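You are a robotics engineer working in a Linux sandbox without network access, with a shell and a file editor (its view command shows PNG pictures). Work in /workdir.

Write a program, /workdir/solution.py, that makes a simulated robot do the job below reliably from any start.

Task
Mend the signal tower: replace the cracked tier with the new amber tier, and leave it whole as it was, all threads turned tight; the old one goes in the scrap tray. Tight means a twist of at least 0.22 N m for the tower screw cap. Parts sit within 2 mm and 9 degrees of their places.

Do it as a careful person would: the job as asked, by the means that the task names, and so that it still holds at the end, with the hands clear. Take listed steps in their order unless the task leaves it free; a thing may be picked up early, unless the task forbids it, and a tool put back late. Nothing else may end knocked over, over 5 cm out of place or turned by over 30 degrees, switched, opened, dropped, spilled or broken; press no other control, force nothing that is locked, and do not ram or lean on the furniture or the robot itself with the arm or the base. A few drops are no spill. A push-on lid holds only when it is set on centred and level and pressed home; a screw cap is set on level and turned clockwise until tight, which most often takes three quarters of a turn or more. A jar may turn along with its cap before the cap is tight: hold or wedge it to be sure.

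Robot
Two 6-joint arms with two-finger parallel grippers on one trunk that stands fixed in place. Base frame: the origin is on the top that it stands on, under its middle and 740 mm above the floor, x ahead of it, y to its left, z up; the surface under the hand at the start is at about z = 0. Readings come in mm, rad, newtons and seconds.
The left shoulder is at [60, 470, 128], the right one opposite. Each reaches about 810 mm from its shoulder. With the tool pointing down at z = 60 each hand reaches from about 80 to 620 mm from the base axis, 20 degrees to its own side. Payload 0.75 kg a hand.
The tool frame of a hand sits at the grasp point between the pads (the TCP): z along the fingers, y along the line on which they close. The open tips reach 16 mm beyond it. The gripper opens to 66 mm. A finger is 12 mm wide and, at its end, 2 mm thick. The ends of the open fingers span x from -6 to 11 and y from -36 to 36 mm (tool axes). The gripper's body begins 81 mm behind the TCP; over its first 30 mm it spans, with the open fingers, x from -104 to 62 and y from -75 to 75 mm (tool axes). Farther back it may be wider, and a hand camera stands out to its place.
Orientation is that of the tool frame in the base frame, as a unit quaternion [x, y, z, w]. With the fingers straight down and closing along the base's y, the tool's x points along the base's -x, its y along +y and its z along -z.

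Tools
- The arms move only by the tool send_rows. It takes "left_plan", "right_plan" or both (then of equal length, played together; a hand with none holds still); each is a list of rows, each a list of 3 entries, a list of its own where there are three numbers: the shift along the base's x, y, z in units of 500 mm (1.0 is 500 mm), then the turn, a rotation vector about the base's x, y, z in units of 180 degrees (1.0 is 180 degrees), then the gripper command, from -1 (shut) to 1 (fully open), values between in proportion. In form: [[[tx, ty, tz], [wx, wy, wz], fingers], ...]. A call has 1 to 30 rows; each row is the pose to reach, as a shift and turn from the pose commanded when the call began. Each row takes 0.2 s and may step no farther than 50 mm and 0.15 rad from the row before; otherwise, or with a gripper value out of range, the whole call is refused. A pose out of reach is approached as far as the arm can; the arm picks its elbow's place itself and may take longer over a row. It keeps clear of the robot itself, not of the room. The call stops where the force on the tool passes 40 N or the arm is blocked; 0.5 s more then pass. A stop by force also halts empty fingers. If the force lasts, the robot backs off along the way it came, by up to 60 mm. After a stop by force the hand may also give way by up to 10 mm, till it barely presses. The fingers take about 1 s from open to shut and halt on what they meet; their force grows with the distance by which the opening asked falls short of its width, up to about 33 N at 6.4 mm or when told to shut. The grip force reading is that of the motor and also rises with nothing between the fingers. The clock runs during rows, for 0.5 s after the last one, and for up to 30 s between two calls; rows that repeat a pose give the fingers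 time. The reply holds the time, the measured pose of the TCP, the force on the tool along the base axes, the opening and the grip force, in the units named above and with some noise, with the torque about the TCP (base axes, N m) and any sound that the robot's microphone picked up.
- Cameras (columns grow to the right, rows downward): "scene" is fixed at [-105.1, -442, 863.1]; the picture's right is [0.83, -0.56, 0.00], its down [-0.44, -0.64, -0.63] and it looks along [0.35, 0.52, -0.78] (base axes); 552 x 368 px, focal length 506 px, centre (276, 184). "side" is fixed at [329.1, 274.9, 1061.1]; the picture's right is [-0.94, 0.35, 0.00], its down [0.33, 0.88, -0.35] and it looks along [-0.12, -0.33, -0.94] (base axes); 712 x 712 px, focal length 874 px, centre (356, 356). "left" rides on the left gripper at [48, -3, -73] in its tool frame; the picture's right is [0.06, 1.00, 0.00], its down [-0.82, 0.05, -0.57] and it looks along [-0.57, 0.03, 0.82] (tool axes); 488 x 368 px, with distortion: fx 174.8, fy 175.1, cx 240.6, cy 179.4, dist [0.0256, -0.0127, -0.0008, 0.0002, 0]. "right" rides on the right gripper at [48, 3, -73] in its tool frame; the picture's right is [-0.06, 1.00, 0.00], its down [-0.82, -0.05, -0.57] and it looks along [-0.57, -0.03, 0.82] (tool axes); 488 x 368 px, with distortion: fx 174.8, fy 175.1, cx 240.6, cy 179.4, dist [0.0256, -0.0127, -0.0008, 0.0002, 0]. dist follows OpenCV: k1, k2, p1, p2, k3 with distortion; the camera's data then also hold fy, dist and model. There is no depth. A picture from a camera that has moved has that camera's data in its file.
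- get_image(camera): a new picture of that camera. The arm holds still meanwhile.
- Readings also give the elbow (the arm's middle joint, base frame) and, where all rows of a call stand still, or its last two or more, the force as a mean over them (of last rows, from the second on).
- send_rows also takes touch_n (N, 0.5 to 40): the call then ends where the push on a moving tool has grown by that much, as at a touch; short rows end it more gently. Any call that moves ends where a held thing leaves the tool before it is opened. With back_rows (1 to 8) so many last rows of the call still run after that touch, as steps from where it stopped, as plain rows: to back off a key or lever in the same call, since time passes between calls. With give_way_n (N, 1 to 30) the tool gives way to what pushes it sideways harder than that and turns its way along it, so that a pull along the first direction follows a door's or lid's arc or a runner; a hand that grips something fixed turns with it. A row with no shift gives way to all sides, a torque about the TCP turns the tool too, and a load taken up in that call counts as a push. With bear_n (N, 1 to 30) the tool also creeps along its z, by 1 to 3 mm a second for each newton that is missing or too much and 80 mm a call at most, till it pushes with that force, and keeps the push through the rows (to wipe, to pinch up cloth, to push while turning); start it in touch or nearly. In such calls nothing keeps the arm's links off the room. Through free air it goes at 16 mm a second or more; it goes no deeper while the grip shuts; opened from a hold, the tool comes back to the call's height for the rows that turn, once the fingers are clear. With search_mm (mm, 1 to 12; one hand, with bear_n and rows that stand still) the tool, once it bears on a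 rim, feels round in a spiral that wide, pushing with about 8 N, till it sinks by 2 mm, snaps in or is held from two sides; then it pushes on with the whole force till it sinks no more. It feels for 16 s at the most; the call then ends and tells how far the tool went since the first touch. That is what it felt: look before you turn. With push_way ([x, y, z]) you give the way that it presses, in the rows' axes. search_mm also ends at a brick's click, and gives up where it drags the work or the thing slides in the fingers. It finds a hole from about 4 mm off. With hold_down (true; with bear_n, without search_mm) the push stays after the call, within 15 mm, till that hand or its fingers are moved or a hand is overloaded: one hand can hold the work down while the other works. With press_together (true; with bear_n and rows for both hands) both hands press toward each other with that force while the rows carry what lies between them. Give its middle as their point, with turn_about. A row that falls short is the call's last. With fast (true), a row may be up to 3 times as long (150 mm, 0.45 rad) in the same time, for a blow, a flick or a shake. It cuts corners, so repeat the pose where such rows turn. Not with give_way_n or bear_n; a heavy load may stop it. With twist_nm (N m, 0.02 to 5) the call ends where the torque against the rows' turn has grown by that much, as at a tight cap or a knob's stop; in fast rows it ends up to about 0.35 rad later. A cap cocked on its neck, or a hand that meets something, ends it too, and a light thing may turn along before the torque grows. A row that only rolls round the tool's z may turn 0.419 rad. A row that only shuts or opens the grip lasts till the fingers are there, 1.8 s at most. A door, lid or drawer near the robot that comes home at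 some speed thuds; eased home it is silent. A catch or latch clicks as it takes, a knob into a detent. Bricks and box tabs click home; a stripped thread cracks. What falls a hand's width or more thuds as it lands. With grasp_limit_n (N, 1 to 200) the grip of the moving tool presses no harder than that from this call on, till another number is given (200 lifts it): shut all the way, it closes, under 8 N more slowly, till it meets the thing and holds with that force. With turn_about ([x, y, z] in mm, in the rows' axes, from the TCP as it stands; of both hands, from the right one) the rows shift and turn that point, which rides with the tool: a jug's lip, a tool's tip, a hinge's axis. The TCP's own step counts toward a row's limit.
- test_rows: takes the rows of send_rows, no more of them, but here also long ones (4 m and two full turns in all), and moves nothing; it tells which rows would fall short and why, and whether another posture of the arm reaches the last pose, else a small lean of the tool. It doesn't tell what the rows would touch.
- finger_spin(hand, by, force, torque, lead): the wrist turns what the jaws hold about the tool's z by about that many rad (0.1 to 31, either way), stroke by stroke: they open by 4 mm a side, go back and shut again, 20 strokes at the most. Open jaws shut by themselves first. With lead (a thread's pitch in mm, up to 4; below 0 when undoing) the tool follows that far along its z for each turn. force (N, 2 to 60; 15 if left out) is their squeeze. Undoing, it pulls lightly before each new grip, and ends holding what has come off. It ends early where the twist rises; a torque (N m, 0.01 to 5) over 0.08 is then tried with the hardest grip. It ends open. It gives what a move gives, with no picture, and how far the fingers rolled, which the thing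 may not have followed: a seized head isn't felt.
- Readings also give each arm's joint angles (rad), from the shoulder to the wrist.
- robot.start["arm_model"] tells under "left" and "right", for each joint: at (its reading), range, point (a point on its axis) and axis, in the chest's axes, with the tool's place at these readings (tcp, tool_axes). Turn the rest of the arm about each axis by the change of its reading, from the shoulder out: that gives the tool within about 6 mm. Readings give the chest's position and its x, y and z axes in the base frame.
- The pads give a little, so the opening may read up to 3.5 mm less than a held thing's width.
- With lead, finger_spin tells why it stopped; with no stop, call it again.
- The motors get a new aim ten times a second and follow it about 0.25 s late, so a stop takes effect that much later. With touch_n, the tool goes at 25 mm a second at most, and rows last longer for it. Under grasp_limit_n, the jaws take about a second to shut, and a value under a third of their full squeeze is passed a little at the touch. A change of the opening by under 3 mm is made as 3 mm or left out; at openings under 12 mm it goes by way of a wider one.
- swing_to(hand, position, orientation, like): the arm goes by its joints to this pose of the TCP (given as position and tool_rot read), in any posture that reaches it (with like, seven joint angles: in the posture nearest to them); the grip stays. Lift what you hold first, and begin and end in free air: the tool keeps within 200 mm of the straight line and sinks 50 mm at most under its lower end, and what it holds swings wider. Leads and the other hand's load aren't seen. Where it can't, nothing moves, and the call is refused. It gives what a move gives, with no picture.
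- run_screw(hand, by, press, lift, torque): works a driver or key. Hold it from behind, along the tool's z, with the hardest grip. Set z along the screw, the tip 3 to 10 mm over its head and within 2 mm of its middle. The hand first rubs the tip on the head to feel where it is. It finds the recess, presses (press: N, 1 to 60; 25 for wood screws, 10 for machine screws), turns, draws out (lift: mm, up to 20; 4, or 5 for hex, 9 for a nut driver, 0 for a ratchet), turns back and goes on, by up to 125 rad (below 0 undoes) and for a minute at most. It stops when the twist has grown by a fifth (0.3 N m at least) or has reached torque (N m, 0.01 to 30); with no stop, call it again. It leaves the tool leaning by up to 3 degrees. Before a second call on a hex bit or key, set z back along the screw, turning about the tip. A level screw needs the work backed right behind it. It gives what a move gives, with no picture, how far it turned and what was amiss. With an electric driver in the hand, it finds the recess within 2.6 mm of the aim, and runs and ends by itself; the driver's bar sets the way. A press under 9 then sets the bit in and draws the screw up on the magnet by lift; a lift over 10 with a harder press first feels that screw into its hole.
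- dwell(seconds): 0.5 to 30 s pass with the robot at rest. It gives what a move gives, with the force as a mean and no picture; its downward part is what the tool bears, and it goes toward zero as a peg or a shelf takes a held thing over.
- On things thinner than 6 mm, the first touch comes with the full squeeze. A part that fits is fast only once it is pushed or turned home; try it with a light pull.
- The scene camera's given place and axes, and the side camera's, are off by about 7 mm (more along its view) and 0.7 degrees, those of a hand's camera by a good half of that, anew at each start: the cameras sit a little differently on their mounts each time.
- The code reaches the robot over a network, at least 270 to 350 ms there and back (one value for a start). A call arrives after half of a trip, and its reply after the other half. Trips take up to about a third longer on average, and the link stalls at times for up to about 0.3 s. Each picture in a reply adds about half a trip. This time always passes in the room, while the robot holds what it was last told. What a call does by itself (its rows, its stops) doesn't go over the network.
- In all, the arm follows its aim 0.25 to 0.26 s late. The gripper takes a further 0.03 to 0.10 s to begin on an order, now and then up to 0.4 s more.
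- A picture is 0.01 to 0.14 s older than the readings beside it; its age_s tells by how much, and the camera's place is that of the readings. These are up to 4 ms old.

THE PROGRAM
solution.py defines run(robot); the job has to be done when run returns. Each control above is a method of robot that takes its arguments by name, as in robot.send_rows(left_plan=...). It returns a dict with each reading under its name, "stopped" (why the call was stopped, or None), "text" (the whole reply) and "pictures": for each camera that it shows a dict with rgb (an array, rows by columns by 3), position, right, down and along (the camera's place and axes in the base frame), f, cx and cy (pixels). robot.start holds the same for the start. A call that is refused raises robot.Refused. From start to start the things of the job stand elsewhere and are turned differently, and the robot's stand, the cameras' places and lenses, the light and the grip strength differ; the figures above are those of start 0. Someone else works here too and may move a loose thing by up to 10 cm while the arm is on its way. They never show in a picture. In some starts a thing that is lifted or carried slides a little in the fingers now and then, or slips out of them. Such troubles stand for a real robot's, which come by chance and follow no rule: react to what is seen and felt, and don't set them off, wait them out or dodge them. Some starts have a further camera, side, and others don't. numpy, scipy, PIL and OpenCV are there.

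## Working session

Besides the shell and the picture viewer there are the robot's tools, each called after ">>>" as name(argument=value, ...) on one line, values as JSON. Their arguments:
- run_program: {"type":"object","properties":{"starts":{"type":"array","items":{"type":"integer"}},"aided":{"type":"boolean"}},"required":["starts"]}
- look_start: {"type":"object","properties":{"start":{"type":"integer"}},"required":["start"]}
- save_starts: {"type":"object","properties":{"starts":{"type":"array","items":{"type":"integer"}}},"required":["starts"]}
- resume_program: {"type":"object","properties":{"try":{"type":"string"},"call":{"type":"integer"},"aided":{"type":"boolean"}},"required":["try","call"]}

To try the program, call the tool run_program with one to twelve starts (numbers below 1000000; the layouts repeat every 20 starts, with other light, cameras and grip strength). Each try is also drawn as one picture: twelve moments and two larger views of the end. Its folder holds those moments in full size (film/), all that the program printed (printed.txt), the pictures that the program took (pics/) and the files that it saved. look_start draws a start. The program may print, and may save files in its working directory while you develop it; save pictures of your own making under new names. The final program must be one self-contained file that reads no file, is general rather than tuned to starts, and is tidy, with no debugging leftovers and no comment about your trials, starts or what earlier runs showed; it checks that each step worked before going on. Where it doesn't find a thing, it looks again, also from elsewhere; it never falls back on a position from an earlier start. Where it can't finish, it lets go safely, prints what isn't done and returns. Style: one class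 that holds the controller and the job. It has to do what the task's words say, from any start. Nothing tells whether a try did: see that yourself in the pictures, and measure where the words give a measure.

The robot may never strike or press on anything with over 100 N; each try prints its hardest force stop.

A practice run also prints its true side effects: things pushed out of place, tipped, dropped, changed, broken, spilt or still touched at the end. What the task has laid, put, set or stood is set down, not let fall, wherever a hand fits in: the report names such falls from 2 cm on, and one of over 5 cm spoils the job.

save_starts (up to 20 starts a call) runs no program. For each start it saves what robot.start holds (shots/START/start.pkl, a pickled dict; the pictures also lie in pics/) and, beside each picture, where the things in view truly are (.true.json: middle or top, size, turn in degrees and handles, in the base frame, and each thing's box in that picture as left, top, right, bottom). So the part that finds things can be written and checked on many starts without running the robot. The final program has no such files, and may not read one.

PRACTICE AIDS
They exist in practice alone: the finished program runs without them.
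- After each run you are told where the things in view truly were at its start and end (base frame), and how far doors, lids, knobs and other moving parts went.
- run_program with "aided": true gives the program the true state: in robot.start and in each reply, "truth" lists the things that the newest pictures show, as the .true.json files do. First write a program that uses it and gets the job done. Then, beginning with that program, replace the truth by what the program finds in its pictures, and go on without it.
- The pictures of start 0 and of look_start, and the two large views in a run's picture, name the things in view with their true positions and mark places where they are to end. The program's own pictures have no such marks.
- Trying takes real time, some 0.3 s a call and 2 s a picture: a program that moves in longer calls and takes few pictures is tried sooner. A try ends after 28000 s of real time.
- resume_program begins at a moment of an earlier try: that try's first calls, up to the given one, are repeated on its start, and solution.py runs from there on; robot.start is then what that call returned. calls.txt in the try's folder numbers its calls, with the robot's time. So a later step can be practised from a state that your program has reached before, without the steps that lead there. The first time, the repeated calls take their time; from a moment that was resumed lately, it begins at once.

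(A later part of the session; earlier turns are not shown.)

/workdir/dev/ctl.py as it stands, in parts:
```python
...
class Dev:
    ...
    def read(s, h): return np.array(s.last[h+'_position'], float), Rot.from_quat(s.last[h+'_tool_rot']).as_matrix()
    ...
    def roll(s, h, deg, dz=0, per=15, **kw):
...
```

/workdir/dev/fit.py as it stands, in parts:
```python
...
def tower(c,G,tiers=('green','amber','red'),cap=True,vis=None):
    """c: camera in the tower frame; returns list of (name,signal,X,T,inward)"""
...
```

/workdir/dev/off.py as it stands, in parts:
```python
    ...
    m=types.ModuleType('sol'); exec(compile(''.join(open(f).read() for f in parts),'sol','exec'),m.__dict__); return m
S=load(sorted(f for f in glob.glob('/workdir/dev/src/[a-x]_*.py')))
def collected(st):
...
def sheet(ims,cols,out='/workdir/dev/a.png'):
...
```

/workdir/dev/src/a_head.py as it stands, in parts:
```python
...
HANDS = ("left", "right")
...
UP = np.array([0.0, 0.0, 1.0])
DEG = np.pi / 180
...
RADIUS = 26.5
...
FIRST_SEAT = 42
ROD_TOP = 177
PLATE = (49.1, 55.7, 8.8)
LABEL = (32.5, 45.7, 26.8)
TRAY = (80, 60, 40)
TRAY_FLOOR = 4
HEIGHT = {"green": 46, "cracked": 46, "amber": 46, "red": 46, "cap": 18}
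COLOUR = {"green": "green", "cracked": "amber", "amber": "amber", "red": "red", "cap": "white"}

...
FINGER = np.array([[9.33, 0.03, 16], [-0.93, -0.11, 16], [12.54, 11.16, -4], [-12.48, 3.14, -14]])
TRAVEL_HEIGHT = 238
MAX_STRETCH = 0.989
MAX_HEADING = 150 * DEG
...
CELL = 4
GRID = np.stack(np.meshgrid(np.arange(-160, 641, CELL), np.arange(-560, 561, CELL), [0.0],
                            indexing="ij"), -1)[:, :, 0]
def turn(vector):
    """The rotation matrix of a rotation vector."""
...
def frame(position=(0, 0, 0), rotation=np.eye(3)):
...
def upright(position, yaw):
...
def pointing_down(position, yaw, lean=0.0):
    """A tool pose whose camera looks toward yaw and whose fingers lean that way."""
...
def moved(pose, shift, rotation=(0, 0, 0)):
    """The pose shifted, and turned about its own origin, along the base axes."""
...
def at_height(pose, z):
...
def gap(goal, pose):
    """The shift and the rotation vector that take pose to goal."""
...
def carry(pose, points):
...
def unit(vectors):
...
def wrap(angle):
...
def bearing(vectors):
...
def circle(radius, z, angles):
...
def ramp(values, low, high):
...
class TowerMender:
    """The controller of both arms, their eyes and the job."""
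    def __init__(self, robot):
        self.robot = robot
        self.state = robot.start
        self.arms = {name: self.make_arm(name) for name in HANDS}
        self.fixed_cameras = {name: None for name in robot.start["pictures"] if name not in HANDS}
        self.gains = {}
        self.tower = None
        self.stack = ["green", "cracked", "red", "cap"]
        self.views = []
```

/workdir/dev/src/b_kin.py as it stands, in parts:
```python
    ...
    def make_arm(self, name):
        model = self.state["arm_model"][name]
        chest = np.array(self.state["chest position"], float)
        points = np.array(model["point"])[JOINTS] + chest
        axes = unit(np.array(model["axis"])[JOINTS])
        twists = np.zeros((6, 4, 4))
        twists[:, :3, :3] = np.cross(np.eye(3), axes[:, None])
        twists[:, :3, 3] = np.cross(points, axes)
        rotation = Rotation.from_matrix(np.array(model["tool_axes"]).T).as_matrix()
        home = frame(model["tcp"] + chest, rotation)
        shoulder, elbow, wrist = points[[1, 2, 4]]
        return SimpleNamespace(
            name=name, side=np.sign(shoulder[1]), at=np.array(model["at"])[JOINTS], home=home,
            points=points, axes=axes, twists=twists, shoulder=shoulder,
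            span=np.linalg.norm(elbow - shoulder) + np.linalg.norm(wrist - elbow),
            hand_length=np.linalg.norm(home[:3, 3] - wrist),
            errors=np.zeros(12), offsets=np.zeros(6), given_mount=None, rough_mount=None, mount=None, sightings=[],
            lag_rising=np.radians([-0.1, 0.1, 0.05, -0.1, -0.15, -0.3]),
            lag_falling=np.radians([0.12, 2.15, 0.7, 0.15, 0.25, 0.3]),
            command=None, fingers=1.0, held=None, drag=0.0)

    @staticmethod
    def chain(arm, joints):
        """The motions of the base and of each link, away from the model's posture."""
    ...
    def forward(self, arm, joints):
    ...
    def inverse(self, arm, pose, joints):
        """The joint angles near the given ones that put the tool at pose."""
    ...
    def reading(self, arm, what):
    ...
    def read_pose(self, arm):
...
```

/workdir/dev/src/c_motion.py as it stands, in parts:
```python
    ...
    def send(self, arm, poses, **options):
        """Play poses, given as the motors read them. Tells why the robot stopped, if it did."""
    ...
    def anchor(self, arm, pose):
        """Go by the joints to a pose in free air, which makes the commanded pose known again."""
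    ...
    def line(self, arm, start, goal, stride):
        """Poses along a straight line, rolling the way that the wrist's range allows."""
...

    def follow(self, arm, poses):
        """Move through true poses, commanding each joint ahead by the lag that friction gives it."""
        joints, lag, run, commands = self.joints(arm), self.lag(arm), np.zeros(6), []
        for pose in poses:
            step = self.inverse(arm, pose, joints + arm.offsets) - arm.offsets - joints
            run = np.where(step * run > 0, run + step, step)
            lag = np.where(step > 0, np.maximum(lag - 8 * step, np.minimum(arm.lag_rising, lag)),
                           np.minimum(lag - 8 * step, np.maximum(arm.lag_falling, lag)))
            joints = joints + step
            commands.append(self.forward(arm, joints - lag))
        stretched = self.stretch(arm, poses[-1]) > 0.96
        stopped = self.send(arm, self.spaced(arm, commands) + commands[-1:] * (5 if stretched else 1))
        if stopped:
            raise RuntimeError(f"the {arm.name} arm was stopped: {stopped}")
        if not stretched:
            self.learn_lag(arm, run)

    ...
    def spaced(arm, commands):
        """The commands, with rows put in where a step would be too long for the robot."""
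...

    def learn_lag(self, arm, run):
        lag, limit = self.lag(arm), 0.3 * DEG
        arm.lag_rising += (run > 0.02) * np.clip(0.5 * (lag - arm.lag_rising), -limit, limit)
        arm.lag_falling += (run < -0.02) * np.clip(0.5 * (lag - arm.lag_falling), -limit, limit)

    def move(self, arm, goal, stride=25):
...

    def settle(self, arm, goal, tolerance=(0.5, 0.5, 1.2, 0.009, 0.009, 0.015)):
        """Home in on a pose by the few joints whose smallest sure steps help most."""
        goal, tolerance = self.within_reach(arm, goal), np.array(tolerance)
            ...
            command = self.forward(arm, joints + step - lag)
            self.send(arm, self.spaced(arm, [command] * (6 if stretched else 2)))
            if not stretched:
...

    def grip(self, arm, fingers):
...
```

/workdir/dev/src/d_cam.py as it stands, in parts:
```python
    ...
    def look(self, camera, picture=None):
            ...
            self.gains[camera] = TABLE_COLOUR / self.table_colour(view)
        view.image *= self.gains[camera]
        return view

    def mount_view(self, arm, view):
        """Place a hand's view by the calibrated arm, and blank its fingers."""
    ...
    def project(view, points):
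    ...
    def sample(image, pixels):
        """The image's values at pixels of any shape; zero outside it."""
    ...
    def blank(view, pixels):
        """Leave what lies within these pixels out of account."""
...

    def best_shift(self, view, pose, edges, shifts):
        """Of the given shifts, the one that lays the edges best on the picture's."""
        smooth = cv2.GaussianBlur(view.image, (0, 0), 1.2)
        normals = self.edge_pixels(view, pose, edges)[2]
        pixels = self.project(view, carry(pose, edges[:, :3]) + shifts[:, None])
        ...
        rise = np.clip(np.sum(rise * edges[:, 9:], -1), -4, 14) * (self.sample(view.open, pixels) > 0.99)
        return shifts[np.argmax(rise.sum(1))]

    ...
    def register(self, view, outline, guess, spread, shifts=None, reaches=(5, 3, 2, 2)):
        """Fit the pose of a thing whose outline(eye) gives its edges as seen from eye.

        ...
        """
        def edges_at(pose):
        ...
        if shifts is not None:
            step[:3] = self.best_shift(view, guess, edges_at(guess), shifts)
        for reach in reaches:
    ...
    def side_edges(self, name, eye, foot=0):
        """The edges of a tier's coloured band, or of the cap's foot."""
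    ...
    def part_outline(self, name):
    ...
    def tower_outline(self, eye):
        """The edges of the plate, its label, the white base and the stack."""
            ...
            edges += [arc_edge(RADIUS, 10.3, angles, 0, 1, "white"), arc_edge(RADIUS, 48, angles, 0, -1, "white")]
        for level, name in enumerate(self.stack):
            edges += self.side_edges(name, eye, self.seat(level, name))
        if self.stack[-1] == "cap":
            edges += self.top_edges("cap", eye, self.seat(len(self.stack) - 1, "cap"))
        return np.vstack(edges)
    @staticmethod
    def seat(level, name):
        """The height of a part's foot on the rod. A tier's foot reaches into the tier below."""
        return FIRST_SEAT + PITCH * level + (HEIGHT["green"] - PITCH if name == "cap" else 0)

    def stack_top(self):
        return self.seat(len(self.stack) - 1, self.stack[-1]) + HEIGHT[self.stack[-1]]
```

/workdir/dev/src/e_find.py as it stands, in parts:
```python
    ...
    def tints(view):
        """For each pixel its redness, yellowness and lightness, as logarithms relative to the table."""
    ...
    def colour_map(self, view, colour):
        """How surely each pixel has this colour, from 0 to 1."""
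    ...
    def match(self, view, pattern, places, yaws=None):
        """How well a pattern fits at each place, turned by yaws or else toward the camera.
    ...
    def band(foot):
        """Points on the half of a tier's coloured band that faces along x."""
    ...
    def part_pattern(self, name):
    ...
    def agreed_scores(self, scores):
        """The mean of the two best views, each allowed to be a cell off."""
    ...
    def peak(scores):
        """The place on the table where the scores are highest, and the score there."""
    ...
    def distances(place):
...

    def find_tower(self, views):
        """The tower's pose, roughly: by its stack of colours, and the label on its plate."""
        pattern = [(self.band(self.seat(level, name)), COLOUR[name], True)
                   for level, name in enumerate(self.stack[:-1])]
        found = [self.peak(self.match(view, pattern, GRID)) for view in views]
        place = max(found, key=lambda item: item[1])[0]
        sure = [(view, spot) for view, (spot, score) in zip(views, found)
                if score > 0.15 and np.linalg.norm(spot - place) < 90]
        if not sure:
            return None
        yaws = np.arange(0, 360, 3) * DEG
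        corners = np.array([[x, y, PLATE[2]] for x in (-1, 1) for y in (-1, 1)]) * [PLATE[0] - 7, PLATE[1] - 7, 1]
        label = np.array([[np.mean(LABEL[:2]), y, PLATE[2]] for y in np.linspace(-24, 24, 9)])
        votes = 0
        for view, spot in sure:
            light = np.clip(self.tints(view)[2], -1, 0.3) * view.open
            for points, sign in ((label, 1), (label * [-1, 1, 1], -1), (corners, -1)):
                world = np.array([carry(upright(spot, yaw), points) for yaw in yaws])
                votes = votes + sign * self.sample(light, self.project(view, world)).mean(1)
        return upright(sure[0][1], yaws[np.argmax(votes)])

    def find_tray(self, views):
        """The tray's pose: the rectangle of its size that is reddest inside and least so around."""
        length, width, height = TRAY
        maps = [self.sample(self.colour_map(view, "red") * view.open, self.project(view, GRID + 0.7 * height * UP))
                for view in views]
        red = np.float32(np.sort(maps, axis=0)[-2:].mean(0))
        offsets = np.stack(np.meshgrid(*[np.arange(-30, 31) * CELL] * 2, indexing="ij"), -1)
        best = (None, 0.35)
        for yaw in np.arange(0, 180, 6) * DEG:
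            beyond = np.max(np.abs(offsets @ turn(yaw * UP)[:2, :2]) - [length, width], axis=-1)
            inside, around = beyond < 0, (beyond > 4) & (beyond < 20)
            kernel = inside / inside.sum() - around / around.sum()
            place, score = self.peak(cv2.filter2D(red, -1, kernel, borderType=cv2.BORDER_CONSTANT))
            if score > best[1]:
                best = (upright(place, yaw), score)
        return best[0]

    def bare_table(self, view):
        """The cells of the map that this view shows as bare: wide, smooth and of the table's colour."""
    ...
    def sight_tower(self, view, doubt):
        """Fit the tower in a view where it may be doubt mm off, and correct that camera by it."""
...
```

View /workdir/dev/a.png

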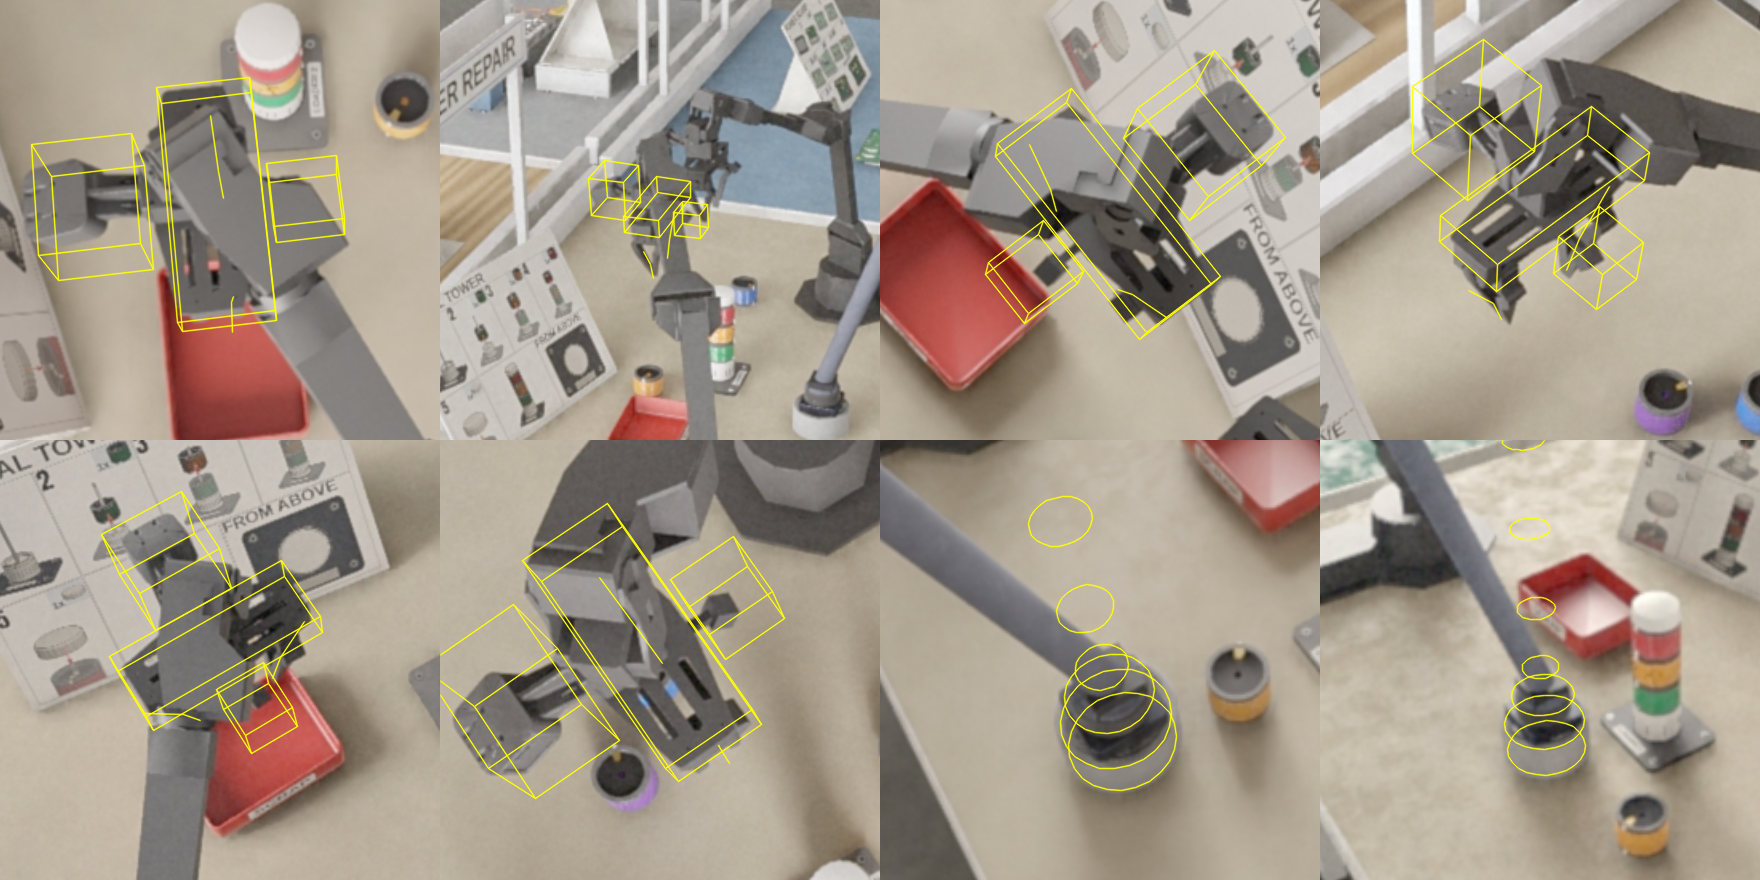

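```bash
cd /workdir; python3 - <<'P'
import re
def sub(f,a,b):
    s=open('dev/src/'+f).read(); assert s.count(a)==1,(f,a,s.count(a)); open('dev/src/'+f,'w').write(s.replace(a,b))
sub('a_head.py','''TRAVEL_HEIGHT = 238
''','''HAND_POINTS = np.array([[x, side * y, z] for side in (1, -1) for x, y, z in (
    (-3, 36, 21), (9, 36, 21), (-12, 47, -10), (12, 47, -10), (0, 61, -30), (-20, 75, -50), (20, 75, -50),
    (-30, 77, -81), (0, 77, -81), (30, 77, -81), (-30, 50, -81), (30, 50, -81), (-65, 30, -81),
    (-90, 35, -81), (-110, 25, -81), (-110, 8, -81), (-110, 25, -140), (45, 20, -58), (70, 20, -58),
    (70, 0, -58), (70, 20, -95), (40, 40, -150), (-40, 40, -150), (40, 40, -210), (-40, 40, -210))], float)
GRASP_HEIGHT = {"cracked": 35, "amber": 35, "red": 35, "cap": 26.5}
YAWS = np.arange(24) * 15 * DEG
LEANS = np.array([0, 12, 24, 36]) * DEG
TRAVEL_HEIGHT = 238
''')
sub('a_head.py','''COLOUR = {"green"''','''LEVEL = {"green": 0, "cracked": 1, "amber": 1, "red": 2, "cap": 3}
COLOUR = {"green"''')
sub('a_head.py','''        self.views = []
''','''        self.key = None
        self.tray = None
        self.poses = {}
        self.views = []
        self.bare = None
        self.false_leads = []
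''')
# seats by name
s=open('dev/src/d_cam.py').read()
s=s.replace('''        for level, name in enumerate(self.stack):
            edges += self.side_edges(name, eye, self.seat(level, name))''','''        for name in self.stack:
            edges += self.side_edges(name, eye, self.seat(name))''')
s=s.replace('self.seat(len(self.stack) - 1, "cap")','self.seat("cap")').replace('def seat(level, name)','def seat(name)').replace('PITCH * level','PITCH * LEVEL[name]').replace('self.seat(len(self.stack) - 1, self.stack[-1])','self.seat(self.stack[-1])')
s=s.replace('''    def best_shift(self, view, pose, edges, shifts):
        """Of the given shifts, the one that lays the edges best on the picture's."""
        smooth = cv2.GaussianBlur(view.image, (0, 0), 1.2)
''','''    def edge_scores(self, view, pose, edges, shifts):
        """How well the edges lie on the picture's, for each shift of the pose."""
        smooth = cv2.GaussianBlur(view.image, (0, 0), 1.2)
''').replace('return shifts[np.argmax(rise.sum(1))]','return rise.mean(1)').replace('step[:3] = self.best_shift(view, guess, edges_at(guess), shifts)','step[:3] = shifts[np.argmax(self.edge_scores(view, guess, edges_at(guess), shifts))]')
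s=s.replace('''        view.image *= self.gains[camera]
''','''        view.image *= self.gains[camera]
        if camera in HANDS and self.arms[camera].held:
            self.check_held(self.arms[camera], view)
''')
s+='''    def key_yaw(self, view, pose):
        """How far a tier's brass key lies from the x axis of pose; None where no key shows."""
        angles = np.arange(360) * DEG
        pixels = self.project(view, carry(pose, np.array([circle(r, KEY_HEIGHT, angles) for r in (15, 17, 19)])))
        red, yellow, light = (self.sample(tint, pixels) for tint in self.tints(view))
        brass = (ramp(yellow, 0, 0.5) * np.exp(light)).mean(0)
        window = np.arange(-14, 15)
        sums = brass[(np.arange(360)[:, None] + window[7:-7]) % 360].mean(1)
        if sums.max() < 0.08:
            return None
        around = np.argmax(sums) + window
        return np.average(around, weights=ramp(brass[around % 360] / sums.max(), 0.2, 0.7)) * DEG

    def check_held(self, arm, view):
        """Measure how the held part sits in the fingers, then blank it in the view."""
        name, camera = arm.held, view.pose
        view.pose = arm.mount
        shifts = np.mgrid[-8:9, 0:1, -8:15].reshape(3, -1).T * 1.0
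        fit = self.register(view, self.part_outline(name), arm.grip, [3, 0.7, 4, 0.7 * DEG, 3 * DEG, 0.7 * DEG], shifts)
        key = 0 if name == "cap" else self.key_yaw(view, fit.pose)
        view.grip_seen = fit.quality > 0.45 and key is not None
        if view.grip_seen:
            arm.grip = fit.pose @ upright((0, 0, 0), key)
        hull = np.vstack([circle(RADIUS + 1, z, YAWS) for z in (0, HEIGHT[name])])
        self.blank(view, self.project(view, carry(arm.grip, hull)))
        view.pose = camera

'''
open('dev/src/d_cam.py','w').write(s)
sub('a_head.py','ROD_TOP = 177\n','ROD_TOP = 177\nKEY_HEIGHT = 45\n')
sub('b_kin.py','held=None, drag','held=None, grip=None, drag')
s=open('dev/src/e_find.py').read()
a=s.index('    def find_tower'); b=s.index('    def bare_table')
s=s[:a]+'''    def find_tower(self, views):
        """The tower's pose, roughly: its place by the stack's colours, its yaw by the plate's edges."""
        pattern = [(self.band(self.seat(name)), COLOUR[name], True) for name in self.stack[:-1]]
        found = [self.peak(self.match(view, pattern, GRID)) for view in views]
        place = max(found, key=lambda item: item[1])[0]
        sure = [(view, spot) for view, (spot, score) in zip(views, found)
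                if score > 0.15 and np.linalg.norm(spot - place) < 90]
        if not sure:
            return None
        yaws, votes = np.arange(60) * 6 * DEG, np.zeros(60)
        shifts = np.mgrid[-10:11:2.5, -10:11:2.5, -8:9:4].reshape(3, -1).T
        for (view, spot), index in itertools.product(sure, range(60)):
            pose = upright(spot, yaws[index])
            edges = self.tower_outline(carry(np.linalg.inv(pose), view.pose[:3, 3]))
            votes[index] += self.edge_scores(view, pose, edges, shifts).max()
        return upright(sure[0][1], yaws[np.argmax(votes)])

    def find_tray(self, views):
        """The tray's pose: the rectangle of its size that is reddest inside and least so around."""
        length, width, height = TRAY
        offsets = np.stack(np.meshgrid(*[np.arange(-30, 31) * CELL] * 2, indexing="ij"), -1)
        best = (None, 0.45)
        for view in views:
            red = self.sample(self.colour_map(view, "red") * view.open, self.project(view, GRID + 0.8 * height * UP))
            for yaw in np.arange(0, 180, 6) * DEG:
                beyond = np.max(np.abs(offsets @ turn(yaw * UP)[:2, :2]) - [length, width], axis=-1)
                inside, around = beyond < 0, (beyond > 0) & (beyond < 16)
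                kernel = inside / inside.sum() - 2 * around / around.sum()
                place, score = self.peak(cv2.filter2D(red, -1, kernel, borderType=cv2.BORDER_CONSTANT))
                if score > best[1]:
                    best = (upright(place, yaw), score)
        return best[0]

    def beyond_tray(self, places):
        """How far places lie outside the tray's walls."""
        return np.max(np.abs(carry(np.linalg.inv(self.tray), places)[..., :2]) - TRAY[:2], axis=-1)

'''+s[b:]
open('dev/src/e_find.py','w').write(s)
s=open('dev/src/c_motion.py').read()
a=s.index('    def follow'); b=s.index('    @staticmethod\n    def spaced')
s=s[:a]+'''    def commands(self, arm, poses):
        """Commands for true poses, each joint ahead by the lag that friction gives it; and its last run."""
        joints, lag, run, commands = self.joints(arm), self.lag(arm), np.zeros(6), []
        for pose in poses:
            step = self.inverse(arm, pose, joints + arm.offsets) - arm.offsets - joints
            run = np.where(step * run > 0, run + step, step)
            lag = np.where(step > 0, np.maximum(lag - 8 * step, np.minimum(arm.lag_rising, lag)),
                           np.minimum(lag - 8 * step, np.maximum(arm.lag_falling, lag)))
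            joints = joints + step
            commands.append(self.forward(arm, joints - lag))
        return commands, run

    def play(self, arm, commands, rests=1):
        """Play commands and rest at the last. A stop, or the loss of the held part, is an error."""
        stopped = self.send(arm, self.spaced(arm, commands) + commands[-1:] * rests)
        if arm.held and (self.reading(arm, "grip_width") < 44 or "left the tool" in (stopped or "")):
            lost, arm.held = arm.held, None
            raise RuntimeError(f"the {lost} part slipped out of the fingers")
        if stopped:
            raise RuntimeError(f"the {arm.name} arm was stopped: {stopped}")

'''+s[b:]
a=s.index('    def learn_lag'); b=s.index('    def settle')
s=s[:a]+'''    def move(self, arm, goal, stride=25, free=True):
        """Go straight to a pose. A move through free air also teaches the joints' lag."""
        poses = self.line(arm, self.tool(arm), goal, stride)
        commands, run = self.commands(arm, poses)
        stretched = self.stretch(arm, poses[-1]) > 0.96
        self.play(arm, commands, 5 if stretched else 1)
        if np.linalg.norm(gap(poses[-1], self.tool(arm))[:3]) > 18:
            raise RuntimeError(f"the {arm.name} arm fell short of its aim")
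        if free and not stretched:
            lag, limit = self.lag(arm), 0.3 * DEG
            arm.lag_rising += (run > 0.02) * np.clip(0.5 * (lag - arm.lag_rising), -limit, limit)
            arm.lag_falling += (run < -0.02) * np.clip(0.5 * (lag - arm.lag_falling), -limit, limit)

    def rise(self, arm):
        here = self.tool(arm)
        if here[2, 3] < TRAVEL_HEIGHT - 8:
            self.move(arm, at_height(here, TRAVEL_HEIGHT))

    def travel(self, arm, goal):
        """Go up, across above everything, and down to a pose."""
        for other in self.arms.values():
            if other is not arm and not other.parked:
                self.park(other)
        arm.parked = False
        self.rise(arm)
        self.move(arm, at_height(goal, max(goal[2, 3], TRAVEL_HEIGHT)))
        if goal[2, 3] < TRAVEL_HEIGHT:
            self.move(arm, goal)

    def park(self, arm):
        """Stand aside, looking at the tower."""
        place = np.array([230, arm.side * 340, 330])
        aim = np.array([230, 0, 0]) if self.tower is None else self.tower[:3, 3]
        pose = pointing_down(place, bearing(aim - place), 22 * DEG)
        if arm.command is not None:
            self.rise(arm)
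            self.move(arm, pose)
        self.anchor(arm, self.forward(arm, self.inverse(arm, pose, self.joints(arm)) - arm.offsets))
        arm.parked = True

    def push(self, arm):
        return self.reading(arm, "contact_force")[2]

    def feel(self, arm, goal, force=6):
        """Go up or down to a pose in short steps, till something resists. Tells how far is left."""
        here = self.tool(arm)
        way = np.sign(goal[2, 3] - here[2, 3])
        poses = self.line(arm, here, goal, 2)
        drag = arm.drag if way < 0 else 6
        for pose, command in zip(poses, self.commands(arm, poses)[0]):
            self.play(arm, [command], 5 if self.stretch(arm, pose) > 0.96 else 2)
            behind, resistance = way * (pose[2, 3] - self.tool(arm)[2, 3]), -way * self.push(arm) - drag
            if behind > 6 or (behind > 0.5 and resistance > force) or resistance > 2 * force:
                break
        return way * (goal[2, 3] - self.tool(arm)[2, 3])

'''+s[b:]
s=s.replace("self.send(arm, self.spaced(arm, [command] * (6 if stretched else 2)))","self.play(arm, [command], 5 if stretched else 1)")
s+='''    def roll(self, arm, angle, sink=0.0, **options):
        """Turn a hand that points down about its own axis, anticlockwise from above."""
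        count = int(abs(angle) / (8 * DEG)) + 1
        return self.send(arm, [arm.command @ upright(sink * t * UP, -angle * t)
                               for t in np.arange(1, count + 1) / count], **options)

'''
open('dev/src/c_motion.py','w').write(s)
sub('b_kin.py','command=None, fingers','command=None, parked=False, fingers')
P
cat > dev/src/f_plan.py <<'P'
    # ------------------------------------------------------------------ surveying the table

    def set_up(self):
        """Find the tower, and calibrate both arms on it."""
        for arm in self.arms.values():
            self.park(arm)
        self.tower = self.find_tower([self.look(camera) for camera in [*self.fixed_cameras, *HANDS]])
        if self.tower is None:
            self.tower = self.find_tower(self.look_around())
        if self.tower is None:
            raise RuntimeError("the tower is not to be seen")
        for arm in self.arms.values():
            self.park(arm)
            self.sight_tower(self.look(arm.name), 70)
        for arm in self.arms.values():
            for slant, height in ((-40, 300), (40, 270), (0, 290), (-70, 290), (70, 290)):
                if len(arm.sightings) < 3:
                    yaw = bearing(self.tower[:3, 3] - arm.shoulder) + arm.side * slant * DEG
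                    self.travel(arm, pointing_down(self.tower[:3, 3] + circle(-100, height, yaw), yaw))
                    self.sight_tower(self.look(arm.name), 25 if arm.sightings else 50)
            if len(arm.sightings) < 2:
                raise RuntimeError(f"the {arm.name} camera cannot make out the tower")

    def look_around(self):
        """Views of the table from further places."""
        views = []
        for arm in self.arms.values():
            for x, y, yaw in ((330, 220, 140), (260, 100, 180), (150, 260, 30), (230, 330, -120)):
                self.travel(arm, pointing_down((x, arm.side * y, 330), -arm.side * yaw * DEG, 8 * DEG))
                views.append(self.look(arm.name))
        return views

    def survey(self, thorough=False):
        """With the hands aside, look with every camera; map the bare table and find the tray."""
        views = self.look_around() if thorough else []
        for arm in self.arms.values():
            if not arm.parked:
                self.park(arm)
        for camera in HANDS:
            views.append(self.look(camera))
            self.sight_tower(views[-1], 15)
        for camera, pose in self.fixed_cameras.items():
            view = self.look(camera)
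            if pose is not None or self.sight_tower(view, 35):
                views.append(view)
        self.bare = np.any([self.bare_table(view) for view in views], axis=0)
        self.views = views
        tray = self.find_tray(views)
        if tray is not None:
            self.tray = tray
        elif self.tray is None and thorough:
            raise RuntimeError("the scrap tray is not to be seen")
        elif self.tray is None:
            self.survey(thorough=True)

    def shows_on_rod(self, name):
        seat = self.seat(name)
        points = circle(12, seat + 8, YAWS[::4]) if name == "cap" else self.band(seat + 2)
        scores = [self.match(view, [(points, COLOUR[name], True)], self.tower[:3, 3]) for view in self.views]
        return np.sort(scores)[-2:].mean() > 0.4

    def search_table(self, name):
        """The likeliest place of a loose part in the survey's views, and its score."""
        scores = self.agreed_scores([self.match(view, self.part_pattern(name), GRID) for view in self.views])
        bare = np.float32(self.bare)
        scores *= 1 - cv2.blur(bare, (7, 7))
        scores *= self.distances(self.tower[:3, 3]) > 2 * RADIUS
        if name == "cap":
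            scores *= ramp(cv2.blur(bare, (33, 33)), 0.15, 0.5) * (self.distances(np.zeros(3)) > 65)
        for other, pose in self.poses.items():
            if other != name and other not in self.stack and COLOUR[other] == COLOUR[name]:
                scores *= self.distances(pose[:3, 3]) > 40
        for place in self.false_leads:
            scores *= 1 - 0.7 * (self.distances(place) < 25)
        if name in self.poses:
            scores *= 1 - 0.4 * ramp(self.distances(self.poses[name][:3, 3]), 20, 250)
        return self.peak(scores)

    def locate(self, name):
        """Tell whether a part is on the tower, in the tray or on the table, and note its pose."""
        for thorough in (False, True):
            if thorough or not self.views:
                self.survey(thorough)
            below = self.stack[:LEVEL[name]]
            vacant = len(below) == LEVEL[name] and self.stack[len(below):] in ([], [name])
            if vacant and self.shows_on_rod(name):
                self.stack, self.poses[name] = below + [name], self.seat_pose(name)
                return "tower"
            if vacant:
                self.stack = below
            place, score = self.search_table(name)
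            if score > 0.2:
                in_tray = self.beyond_tray(place) < -10
                yaw = bearing(self.poses[name][:3, 0]) if name in self.poses else 0
                self.poses[name] = upright(place + in_tray * TRAY_FLOOR * UP, yaw)
                return "tray" if in_tray else "table"
        raise RuntimeError(f"the {name} part is not to be seen")

    def seat_pose(self, name):
        return upright(self.tower[:3, 3] + self.seat(name) * UP, self.key or 0)

    # ------------------------------------------------------------------ planning

    @staticmethod
    def signed_distance(taken):
        outside, inside = (cv2.distanceTransform(np.uint8(cells), cv2.DIST_L2, 5) for cells in (~taken, taken))
        return CELL * np.minimum(outside - inside, 100)

    def map_room(self, name):
        """For each cell, the distance to the low and to the tall things, leaving out the part to be moved."""
        def without_thin(cells, width):
            disc = cv2.getStructuringElement(cv2.MORPH_ELLIPSE, (width // CELL | 1,) * 2)
            return cv2.morphologyEx(np.uint8(cells), cv2.MORPH_OPEN, disc) > 0

        taken = without_thin(~self.bare, 30) | (self.beyond_tray(GRID) < 0)
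        wide = without_thin(~without_thin(~taken, 60), 100)
        tall = without_thin(wide & (self.beyond_tray(GRID) > 30) & (self.distances(self.tower[:3, 3]) > 130)
                            & (self.distances(np.zeros(3)) > 130) & taken, 90)
        taken |= wide & (self.signed_distance(tall) < 100) & (self.signed_distance(wide) < -30)
        own = self.distances(self.poses[name][:3, 3]) < 55
        plate = self.distances(self.tower[:3, 3]) < 75
        return SimpleNamespace(free=self.signed_distance(taken | plate), tall=self.signed_distance(tall & ~own),
                               low=self.signed_distance(taken & ~own & ~plate))

    def clearance(self, room, tools, at_tower):
        """The least distance between the hand, at each tool pose, and what stands around."""
        points = HAND_POINTS @ np.swapaxes(tools[..., :3, :3], -1, -2) + tools[..., None, :3, 3]
        x, y, z = np.moveaxis(points, -1, 0)
        cells = np.clip(np.round((points - GRID[0, 0])[..., :2] / CELL).astype(int), 0, np.array(GRID.shape[:2]) - 1)
        cells = cells[..., 0], cells[..., 1]
        gaps = [np.maximum(room.low[cells] + 12, z - 50), room.tall[cells] + 12 + np.maximum(z - 46, 0),
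                np.maximum(np.hypot(x, y) - 48, z - 100), np.hypot(x + 0.3 * np.maximum(z - 90, 0), y) - 30]
        if not at_tower:
            off_axis = np.hypot(x - self.tower[0, 3], y - self.tower[1, 3])
            gaps += [np.maximum(off_axis - RADIUS, z - self.stack_top()), np.maximum(off_axis - 4, z - ROD_TOP)]
        return np.min(gaps, axis=(0, -1))

    @staticmethod
    def viewpoints(tools):
        """For grasps, the poses above and a little behind them from which the part is measured."""
        poses = tools.copy()
        poses[..., :3, 3] += 58 * UP + 25 * np.cross(UP, unit(tools[..., :3, 1] * [1, 1, 0]))
        return poses

    def effort(self, arm, room, name, tools, at_tower):
        """How awkward it is for an arm to take or leave a part at each tool pose; infinite if impossible."""
        lifted = tools.copy()
        lifted[..., 2, 3] += ROD_TOP + 6 - self.seat(name) if at_tower else 15
        stretch, heading = self.stretch(arm, lifted), np.abs(self.heading(arm, tools))
        lean = np.arccos(np.clip(-tools[..., 2, 2], -1, 1))
        room_left = np.minimum(*(self.clearance(room, poses, at_tower) for poses in (tools, self.viewpoints(tools))))
        cost = (6 * ramp(stretch, 0.93, 0.99) ** 2 + 100 * np.maximum(stretch - MAX_STRETCH, 0)
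                + 12 * ramp(-room_left, -32, -5) ** 2 + ramp(heading, 60 * DEG, MAX_HEADING) ** 2
                + (lean / (26 * DEG)) ** 2)
        possible = ((stretch < (1.02 if name == "cap" and at_tower else MAX_STRETCH)) & (heading < MAX_HEADING)
                    & (room_left > 5) & (lean * np.cos(heading) > -12 * DEG) & (arm.side * tools[..., 1, 3] > -140))
        return np.where(possible, cost, np.inf)

    def spots(self, room):
        """Free places on the table to stand a part on, with what speaks against each."""
        places, free = GRID[::5, ::5].reshape(-1, 3), room.free[::5, ::5].ravel()
        away = np.linalg.norm(places - self.tower[:3, 3], axis=1)
        cost = 4 * ramp(-free, -90, -45) ** 2 + (away / 200) ** 2 + 2 * ramp(-places[:, 0], -100, 0)
        best = np.argsort(np.where(free > 42, cost, np.inf))[:min(160, np.sum(free > 42))]
        if not len(best):
            raise RuntimeError("there is no free place on the table")
        return places[best], cost[best]

    @staticmethod
    def grasps(name, places, turned=0.0):
        """Tool poses on a part at each place, for all yaws and leans."""
        leans = LEANS[:1] if name == "cap" else LEANS
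        tools = np.array([[pointing_down(GRASP_HEIGHT[name] * UP, yaw + turned, lean) for lean in leans] for yaw in YAWS])
        tools = np.tile(tools, np.shape(places)[:-1] + (1, 1, 1, 1))
        tools[..., :3, 3] += np.asarray(places)[..., None, None, :]
        return tools

    def plan(self, name, target):
        """The next leg of a part's way: the arm, its grasp and the part's goal.

        A part that one grasp cannot bring to its target is first stood on the table, turned as suits.
        """
        arms, room, source = list(self.arms.values()), self.map_room(name), self.poses[name]

        def efforts(tools, at_tower):
            return np.array([self.effort(arm, room, name, tools, at_tower) for arm in arms])

        end = moved(self.tray, TRAY_FLOOR * UP) if target == "tray" else self.seat_pose(name)
        twist = bearing(end[:3, 0]) - bearing(source[:3, 0])
        tools = self.grasps(name, source[:3, 3])
        takes = efforts(tools, name in self.stack)
        leaves = efforts(self.grasps(name, end[:3, 3], twist), target != "tray")
        if name == "cap" or target == "tray":
            chosen, leaves = np.argmin(leaves, 1), np.broadcast_to(leaves.min(1, keepdims=True), leaves.shape)
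        else:
            chosen = None
        places, drawbacks = self.spots(room)
        stops = efforts(self.grasps(name, places), False)
        stops = np.stack([np.roll(stops, -steps, 2) for steps in range(len(YAWS))]).transpose(2, 0, 1, 3, 4)
        detours = (stops + takes).min((2, 3, 4)) + (stops + leaves).min((2, 3, 4)) + drawbacks[:, None]
        if target != "table" and (takes + leaves).min() < detours.min() + 5:
            side, yaw, lean = np.unravel_index(np.argmin(takes + leaves), takes.shape)
            goal = end if chosen is None else moved(end, 0, (YAWS[chosen[side, lean]] - YAWS[yaw]) * UP)
        elif np.isfinite(detours.min()):
            spot, steps = np.unravel_index(np.argmin(detours), detours.shape)
            side, yaw, lean = np.unravel_index(np.argmin(stops[spot, steps] + takes), takes.shape)
            goal, target = upright(places[spot], bearing(source[:3, 0]) + YAWS[steps]), "table"
        else:
            raise RuntimeError(f"no arm can bring the {name} part where it belongs")
        return SimpleNamespace(arm=arms[side], grasp=np.linalg.inv(source) @ tools[yaw, lean], goal=goal, target=target)

    def handy_spot(self, arm):
        """A pose on the table where the arm can stand the part that it holds."""
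        room = self.map_room(arm.held)
        places, drawbacks = self.spots(room)
        goals = np.array([[upright(place, yaw) for yaw in YAWS] for place in places])
        costs = self.effort(arm, room, arm.held, goals @ np.linalg.inv(arm.grip), False) + drawbacks[:, None]
        if not np.isfinite(costs.min()):
            raise RuntimeError(f"there is no place in reach for the {arm.held} part")
        return goals[np.unravel_index(np.argmin(costs), costs.shape)]

P
cat > dev/src/g_job.py <<'P'
    # ------------------------------------------------------------------ taking and leaving parts

    def inspect(self, arm, name, grasp):
        """Measure a standing part from close by, and note its pose."""
        self.travel_near(arm, self.viewpoints(self.poses[name] @ grasp))
        view = self.look(arm.name)
        if name in self.stack:
            self.sight_tower(view, 10)
            guess, spread = self.seat_pose(name), [1, 1, 5, 0.4 * DEG, 0.4 * DEG, 1e-4]
            shifts = np.arange(-3, 14)[:, None] * UP
        else:
            guess, spread = self.poses[name], [15, 15, 2.5, 0.7 * DEG, 0.7 * DEG, 1e-4]
            shifts = np.mgrid[-18:19:1.5, -18:19:1.5, -4:5:4].reshape(3, -1).T
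        fit = self.register(view, self.part_outline(name), guess, spread, shifts)
        key = 0 if name == "cap" else self.key_yaw(view, fit.pose)
        if fit.quality < 0.45 or key is None:
            self.false_leads.append(guess[:3, 3])
            raise RuntimeError(f"the {name} part is not where it was")
        self.poses[name] = upright(fit.pose[:3, 3], bearing(fit.pose[:3, 0]) + key)
        if name in self.stack and self.key is None and name != "cap":
            self.key = bearing(self.poses[name][:3, 0])

    def travel_near(self, arm, goal):
        """Go to a pose, directly where the hand is over the same part already."""
        miss = gap(goal, self.tool(arm))
        if np.linalg.norm(miss[:2]) > 45 or np.linalg.norm(miss[3:]) > 20 * DEG:
            return self.travel(arm, goal)
        if miss[2] > 10:
            self.move(arm, at_height(self.tool(arm), goal[2, 3]))
        self.move(arm, goal)

    def close_on(self, arm, name, tool):
        self.settle(arm, tool)
        self.grip(arm, -1)
        if not 48 < self.reading(arm, "grip_width") < 57:
            raise RuntimeError(f"the fingers did not close on the {name} part")

    def take(self, arm, name, grasp):
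        """Grip a measured part and lift it clear."""
        pose = self.poses[name]
        tool = pose @ grasp
        self.move(arm, moved(tool, (HEIGHT[name] + 30 - GRASP_HEIGHT[name]) * UP))
        self.move(arm, tool, 10)
        self.close_on(arm, name, tool)
        arm.grip = np.linalg.inv(self.tool(arm)) @ pose
        on_rod = name in self.stack
        if on_rod and name == "cap":
            self.unscrew(arm, pose)
        arm.held = name
        if on_rod:
            self.stack.remove(name)
            self.move(arm, self.holding(arm, at_height(self.tool(arm) @ arm.grip, ROD_TOP + 6)), 8, free=False)
        self.rise(arm)

    @staticmethod
    def holding(arm, pose):
        """The tool pose that has the held part at pose."""
        return pose @ np.linalg.inv(arm.grip)

    def let_go(self, arm, name):
        self.poses[name] = upright((self.tool(arm) @ arm.grip)[:3, 3], bearing((self.tool(arm) @ arm.grip)[:3, 0]))
        arm.held = None
        self.grip(arm, 1)

    def stand(self, arm, goal):
        """Lower the held part till it stands at goal, and let go."""
        self.travel_near(arm, self.holding(arm, moved(goal, 45 * UP)))
        self.look(arm.name)
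        self.move(arm, self.holding(arm, moved(goal, 9 * UP)), 10)
        arm.drag = self.push(arm)
        self.feel(arm, self.holding(arm, moved(goal, -8 * UP)))
        self.let_go(arm, arm.held)
        self.rise(arm)

    def put_on_table(self, arm, goal):
        for _ in range(4):
            self.travel(arm, at_height(self.holding(arm, goal), 160))
            view = self.look(arm.name)
            footprint = self.distances(goal[:3, 3]) < RADIUS + 12
            seen = footprint & (self.sample(view.open, self.project(view, GRID)) > 0.99)
            if np.sum(self.bare_table(view) & seen) >= 0.6 * seen.sum():
                break
            self.bare &= ~footprint
            goal = self.handy_spot(arm)
        self.stand(arm, goal)

    def put_in_tray(self, arm, goal):
        for _ in range(4):
            goal = frame(self.tray[:3, 3] + TRAY_FLOOR * UP, goal[:3, :3])
            self.travel(arm, self.viewpoints(at_height(self.holding(arm, goal), TRAVEL_HEIGHT)))
            tray = self.find_tray([self.look(arm.name)])
            if tray is None:
                self.survey()
                continue
            self.tray = tray
            if np.linalg.norm(tray[:2, 3] - goal[:2, 3]) < 25:
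                return self.stand(arm, frame(tray[:3, 3] + TRAY_FLOOR * UP, goal[:3, :3]))
        raise RuntimeError("the scrap tray is not where it was")

    def thread_on_rod(self, arm, goal):
        """Bring the held part's hole over the rod and onto it."""
        def tool_for(foot):
            return self.holding(arm, frame(self.tower[:3, 3] + foot * UP, goal[:3, :3]))

        self.travel(arm, tool_for(ROD_TOP + 26))
        for foot in (ROD_TOP + 26, ROD_TOP + 8):
            self.move(arm, tool_for(foot), 10)
            view = self.look(arm.name)
            self.sight_tower(view, 10)
        if not view.grip_seen:
            raise RuntimeError(f"the {arm.held} part sits badly in the fingers")
        arm.drag = self.push(arm)
        self.settle(arm, tool_for(ROD_TOP + 3))
        depth = 9 if arm.held == "cap" else 10
        if self.feel(arm, tool_for(ROD_TOP - depth)) > depth - 2.5:
            down = (-self.read_pose(arm)[:3, :3] @ self.tool(arm)[2, :3]).tolist()
            self.send(arm, [arm.command] * 3, bear_n=8, search_mm=5, push_way=down)
            arm.command = self.read_pose(arm)
            if (self.tool(arm) @ arm.grip)[2, 3] > ROD_TOP - 2.5:
                raise RuntimeError(f"the {arm.held} part did not find the rod")

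    def put_on_tower(self, arm, goal):
        """Put the held part on the rod and home, and check that it sits."""
        name = arm.held
        self.thread_on_rod(arm, goal)
        if name == "cap":
            self.screw_tight(arm)
        else:
            self.seat_tier(arm, frame(self.seat_pose(name)[:3, 3], goal[:3, :3]))
        self.let_go(arm, name)
        self.stack.append(name)
        self.inspect(arm, name, np.linalg.inv(arm.grip))
        if abs(self.poses[name][2, 3] - self.seat(name)) > 2:
            raise RuntimeError(f"the {name} part does not sit home")

    def seat_tier(self, arm, seat):
        """Slide a tier down the rod; where its key does not drop in, turn it to and fro."""
        if (self.tool(arm) @ arm.grip)[2, 3] > seat[2, 3] + 16:
            self.move(arm, self.holding(arm, moved(seat, 12 * UP)), 6, free=False)
            arm.drag = min(self.push(arm), arm.drag + 4)
        self.feel(arm, self.holding(arm, moved(seat, -4 * UP)))
        pressing = arm.command
        axis = pressing[:3, :3] @ self.tool(arm)[2, :3]
        for angle in (4, -4, 8, -8, 13, -13):
            if (self.tool(arm) @ arm.grip)[2, 3] < seat[2, 3] + 2.5:
                return
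            self.play(arm, [moved(pressing, -2 * axis, angle * DEG * axis)], 3)

    # ------------------------------------------------------------------ the cap's thread

    def regrip_cap(self, arm, heading, foot):
        """Open, roll to a heading and grip the cap anew, in its middle."""
        self.grip(arm, 1)
        self.roll(arm, heading - self.heading(arm, self.tool(arm)))
        cap = upright(self.tower[:3, 3] + foot * UP, 0)
        yaw = bearing(self.tool(arm)[:3, 1]) - np.pi / 2
        self.close_on(arm, "cap", pointing_down(cap[:3, 3] + GRASP_HEIGHT["cap"] * UP, yaw))
        arm.grip = np.linalg.inv(self.tool(arm)) @ cap

    def unscrew(self, arm, pose):
        """Turn the cap anticlockwise, stroke by stroke, till a light pull lifts it."""
        foot = pose[2, 3]
        for _ in range(9):
            angle = MAX_HEADING - self.heading(arm, self.tool(arm))
            gain = THREAD_PITCH * angle / (2 * np.pi)
            self.roll(arm, angle, -gain)
            foot = min(foot + gain, self.seat("cap") + 3)
            if self.feel(arm, moved(self.tool(arm), 8 * UP)) < 4:
                return
            self.regrip_cap(arm, -MAX_HEADING, foot)
        raise RuntimeError("the cap does not come off")

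    def twist(self, arm):
        """The torque that resists a clockwise turn."""
        return self.reading(arm, "wrist_torque")[2]

    def screw_tight(self, arm):
        """Turn the cap clockwise till it is snug, then on in small steps till it is tight."""
        arm.held, foot, running = None, self.seat("cap") + 3, []
        angle = min(120 * DEG, self.heading(arm, self.tool(arm)) + MAX_HEADING)
        for _ in range(9):
            stopped = self.roll(arm, -angle, THREAD_PITCH * angle / (2 * np.pi), twist_nm=0.15)
            if stopped:
                break
            running.append(self.twist(arm))
            foot = max(foot - THREAD_PITCH * angle / (2 * np.pi), self.seat("cap"))
            self.regrip_cap(arm, MAX_HEADING, foot)
            angle = 2 * MAX_HEADING
        else:
            raise RuntimeError("the cap does not take the thread")
        self.regrip_cap(arm, 60 * DEG, self.seat("cap"))
        friction = np.clip(min(running, default=0.07), 0.03, 0.15)
        for _ in range(30):
            self.roll(arm, -3 * DEG)
            if self.twist(arm) - friction > TIGHT:
                return
        raise RuntimeError("the cap does not get tight")

    # ------------------------------------------------------------------ the job

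    def carry_once(self, name, target):
        """Take a part and make one leg of its way. Tells where it was left."""
        for _ in range(3):
            plan, before = self.plan(name, target), self.poses[name]
            self.inspect(plan.arm, name, plan.grasp)
            change = gap(self.poses[name], before)
            if np.linalg.norm(change[:3]) < 12 and abs(change[5]) < 8 * DEG:
                break
        else:
            raise RuntimeError(f"the {name} part keeps moving")
        self.take(plan.arm, name, plan.grasp)
        put = {"table": self.put_on_table, "tray": self.put_in_tray, "tower": self.put_on_tower}[plan.target]
        put(plan.arm, plan.goal)
        return plan.target

    def bring(self, name, target):
        """Bring a part to the table, the tray or the tower, trying again after each mishap."""
        trouble, self.false_leads = None, []
        for _ in range(8):
            try:
                if self.locate(name) == target and target != "tower":
                    return
                if self.carry_once(name, target) == "tower":
                    return
            except (RuntimeError, self.robot.Refused) as error:
                trouble = error
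                print(f"Trying again: {error}.")
                self.free_hands()
        raise RuntimeError(trouble or f"the {name} part does not get to the {target}")

    def free_hands(self):
        """Stand down whatever is held, open the hands and lift them."""
        self.views = []
        for arm in self.arms.values():
            for action in (self.unload, self.withdraw):
                try:
                    action(arm)
                except (RuntimeError, self.robot.Refused) as error:
                    print(f"While freeing the {arm.name} hand: {error}.")

    def unload(self, arm):
        if arm.held:
            self.put_on_table(arm, self.handy_spot(arm))

    def withdraw(self, arm):
        if not arm.parked:
            arm.held = None
            self.grip(arm, 1)
            self.park(arm)

    def mend(self):
        steps = [("cap", "table", "unscrew the cap"), ("red", "table", "lift off the red tier"),
                 ("cracked", "tray", "lay the cracked tier in the scrap tray"),
                 ("amber", "tower", "fit the new amber tier"), ("red", "tower", "put the red tier back"),
                 ("cap", "tower", "screw the cap on tight")]
        try:
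            self.set_up()
            self.locate("amber")
            while steps:
                self.bring(*steps[0][:2])
                steps.pop(0)
        except (RuntimeError, self.robot.Refused) as error:
            print(f"Stopped: {error}. Not done: {'; '.join(step[2] for step in steps)}.")
        self.free_hands()
        if not steps:
            print("The tower is mended, its cap is tight and the cracked tier is in the scrap tray.")


def run(robot):
    TowerMender(robot).mend()
P
sed -i 's/^KEY_HEIGHT = 45/KEY_HEIGHT = 45\nTHREAD_PITCH = 1\nTIGHT = 0.27/' dev/src/a_head.py
cat > dev/c4.py <<'P'
from off import *
import time
ims=[]; noside=len(sys.argv)>1
for st in range(100,120):
    t0=time.time()
    o,T=collected(st); m=S.TowerMender(types.SimpleNamespace(start=o['start']))
    c=np.array(T['red tier']['centre'])*[1,1,0]
    pics=[p for p in o['pics'] if not(noside and p[0]=='side')]; n=len(pics)-4
    def look(p): m.state=p[1]; return m.look(p[0],p[2])
    V=[look(p) for p in pics[:n]]; V.sort(key=lambda v:v.camera in S.HANDS)
    m.tower=m.find_tower(V); e0=np.degrees(S.wrap(S.bearing(m.tower[:3,0])-np.pi))
    ok=[m.sight_tower(v,70) for v in V if v.camera in S.HANDS]
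    ok+=[m.sight_tower(look(p),25) for p in pics[n:]]
    V=[look(p) for p in pics[:n]]; ok+=[m.sight_tower(v,30) for v in V]
    m.bare=np.any([m.bare_table(v) for v in V],0); m.views=V; m.tray=m.find_tray(V); off=m.tower[:3,3]-c
    txt=f"{st} y{e0:.0f} {'' if all(ok) else ok} tray {(m.tray[:3,3]-T['scrap tray']['centre']-off)[:2].round()} {np.degrees(S.bearing(m.tray[:3,0])):.0f} rod {[int(m.shows_on_rod(k)) for k in ('cap','red','cracked')]} {m.locate('amber')} "
    m.key=np.pi; m.poses['amber']=S.upright(m.poses['amber'][:3,3],np.radians(T['amber tier']['yaw']-90))
    def show(name,target):
        global txt
        try: p=m.plan(name,target)
        except RuntimeError as e: txt+=f' | {name} FAIL'; return
        t=m.poses[name]@p.grasp; g=p.goal@p.grasp
        txt+=f" | {name[:3]} {p.arm.name[0]} h{np.degrees(m.heading(p.arm,t)):.0f}>{np.degrees(m.heading(p.arm,g)):.0f} l{np.degrees(np.arccos(-t[2,2])):.0f}"+(f" {p.goal[:2,3].astype(int).tolist()}" if p.target=='table' else '')
        if name in m.stack: m.stack.remove(name)
        else: m.bare|=m.distances(m.poses[name][:3,3])<45
        m.poses[name]=p.goal
        if p.target=='table': m.bare&=m.distances(p.goal[:3,3])>38
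        if p.target!=target: show(name,target)
        elif target=='tower': m.stack.append(name)
    for name,target in (('cap','table'),('red','table'),('cracked','tray'),('amber','tower'),('red','tower'),('cap','tower')):
        if name in m.stack: m.poses[name]=m.seat_pose(name)
        if name=='amber':
            r=m.map_room(name); im=np.dstack([(r.low>0)*200,(r.free>0)*200,(r.tall>0)*(r.low>0)*200+(r.tall<=0)*255]).astype(np.uint8)[::-1,::-1]; ims.append(im)
        show(name,target)
    print(txt,'%.0fs'%(time.time()-t0))
sheet(ims,5)
P
time python3 dev/c4.py 1
```

```text
100 y0  tray [ 1. 31.] 0 rod [1, 1, 1] table  | cap r h-54>-36 l0 [380, -80] | red r h-54>-55 l0 [160, -200] | cracked FAIL | amb l h-143>-29 l12 | red r h-55>-54 l0 | cap r h-51>-54 l0 7sTraceback (most recent call last):
  File "/workdir/dev/c4.py", line 16, in <module>
    txt=f"{st} y{e0:.0f} {'' if all(ok) else ok} tray {(m.tray[:3,3]-T['scrap tray']['centre']-off)[:2].round()} {np.degrees(S.bearing(m.tray[:3,0])):.0f} rod {[int(m.shows_on_rod(k)) for k in ('cap','red','cracked')]} {m.locate('amber')} "
                                                        ~~~~~~^^^^^^
TypeError: 'NoneType' object is not subscriptable

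real	0m11.349s
user	0m11.343s
sys	0m0.867s
```

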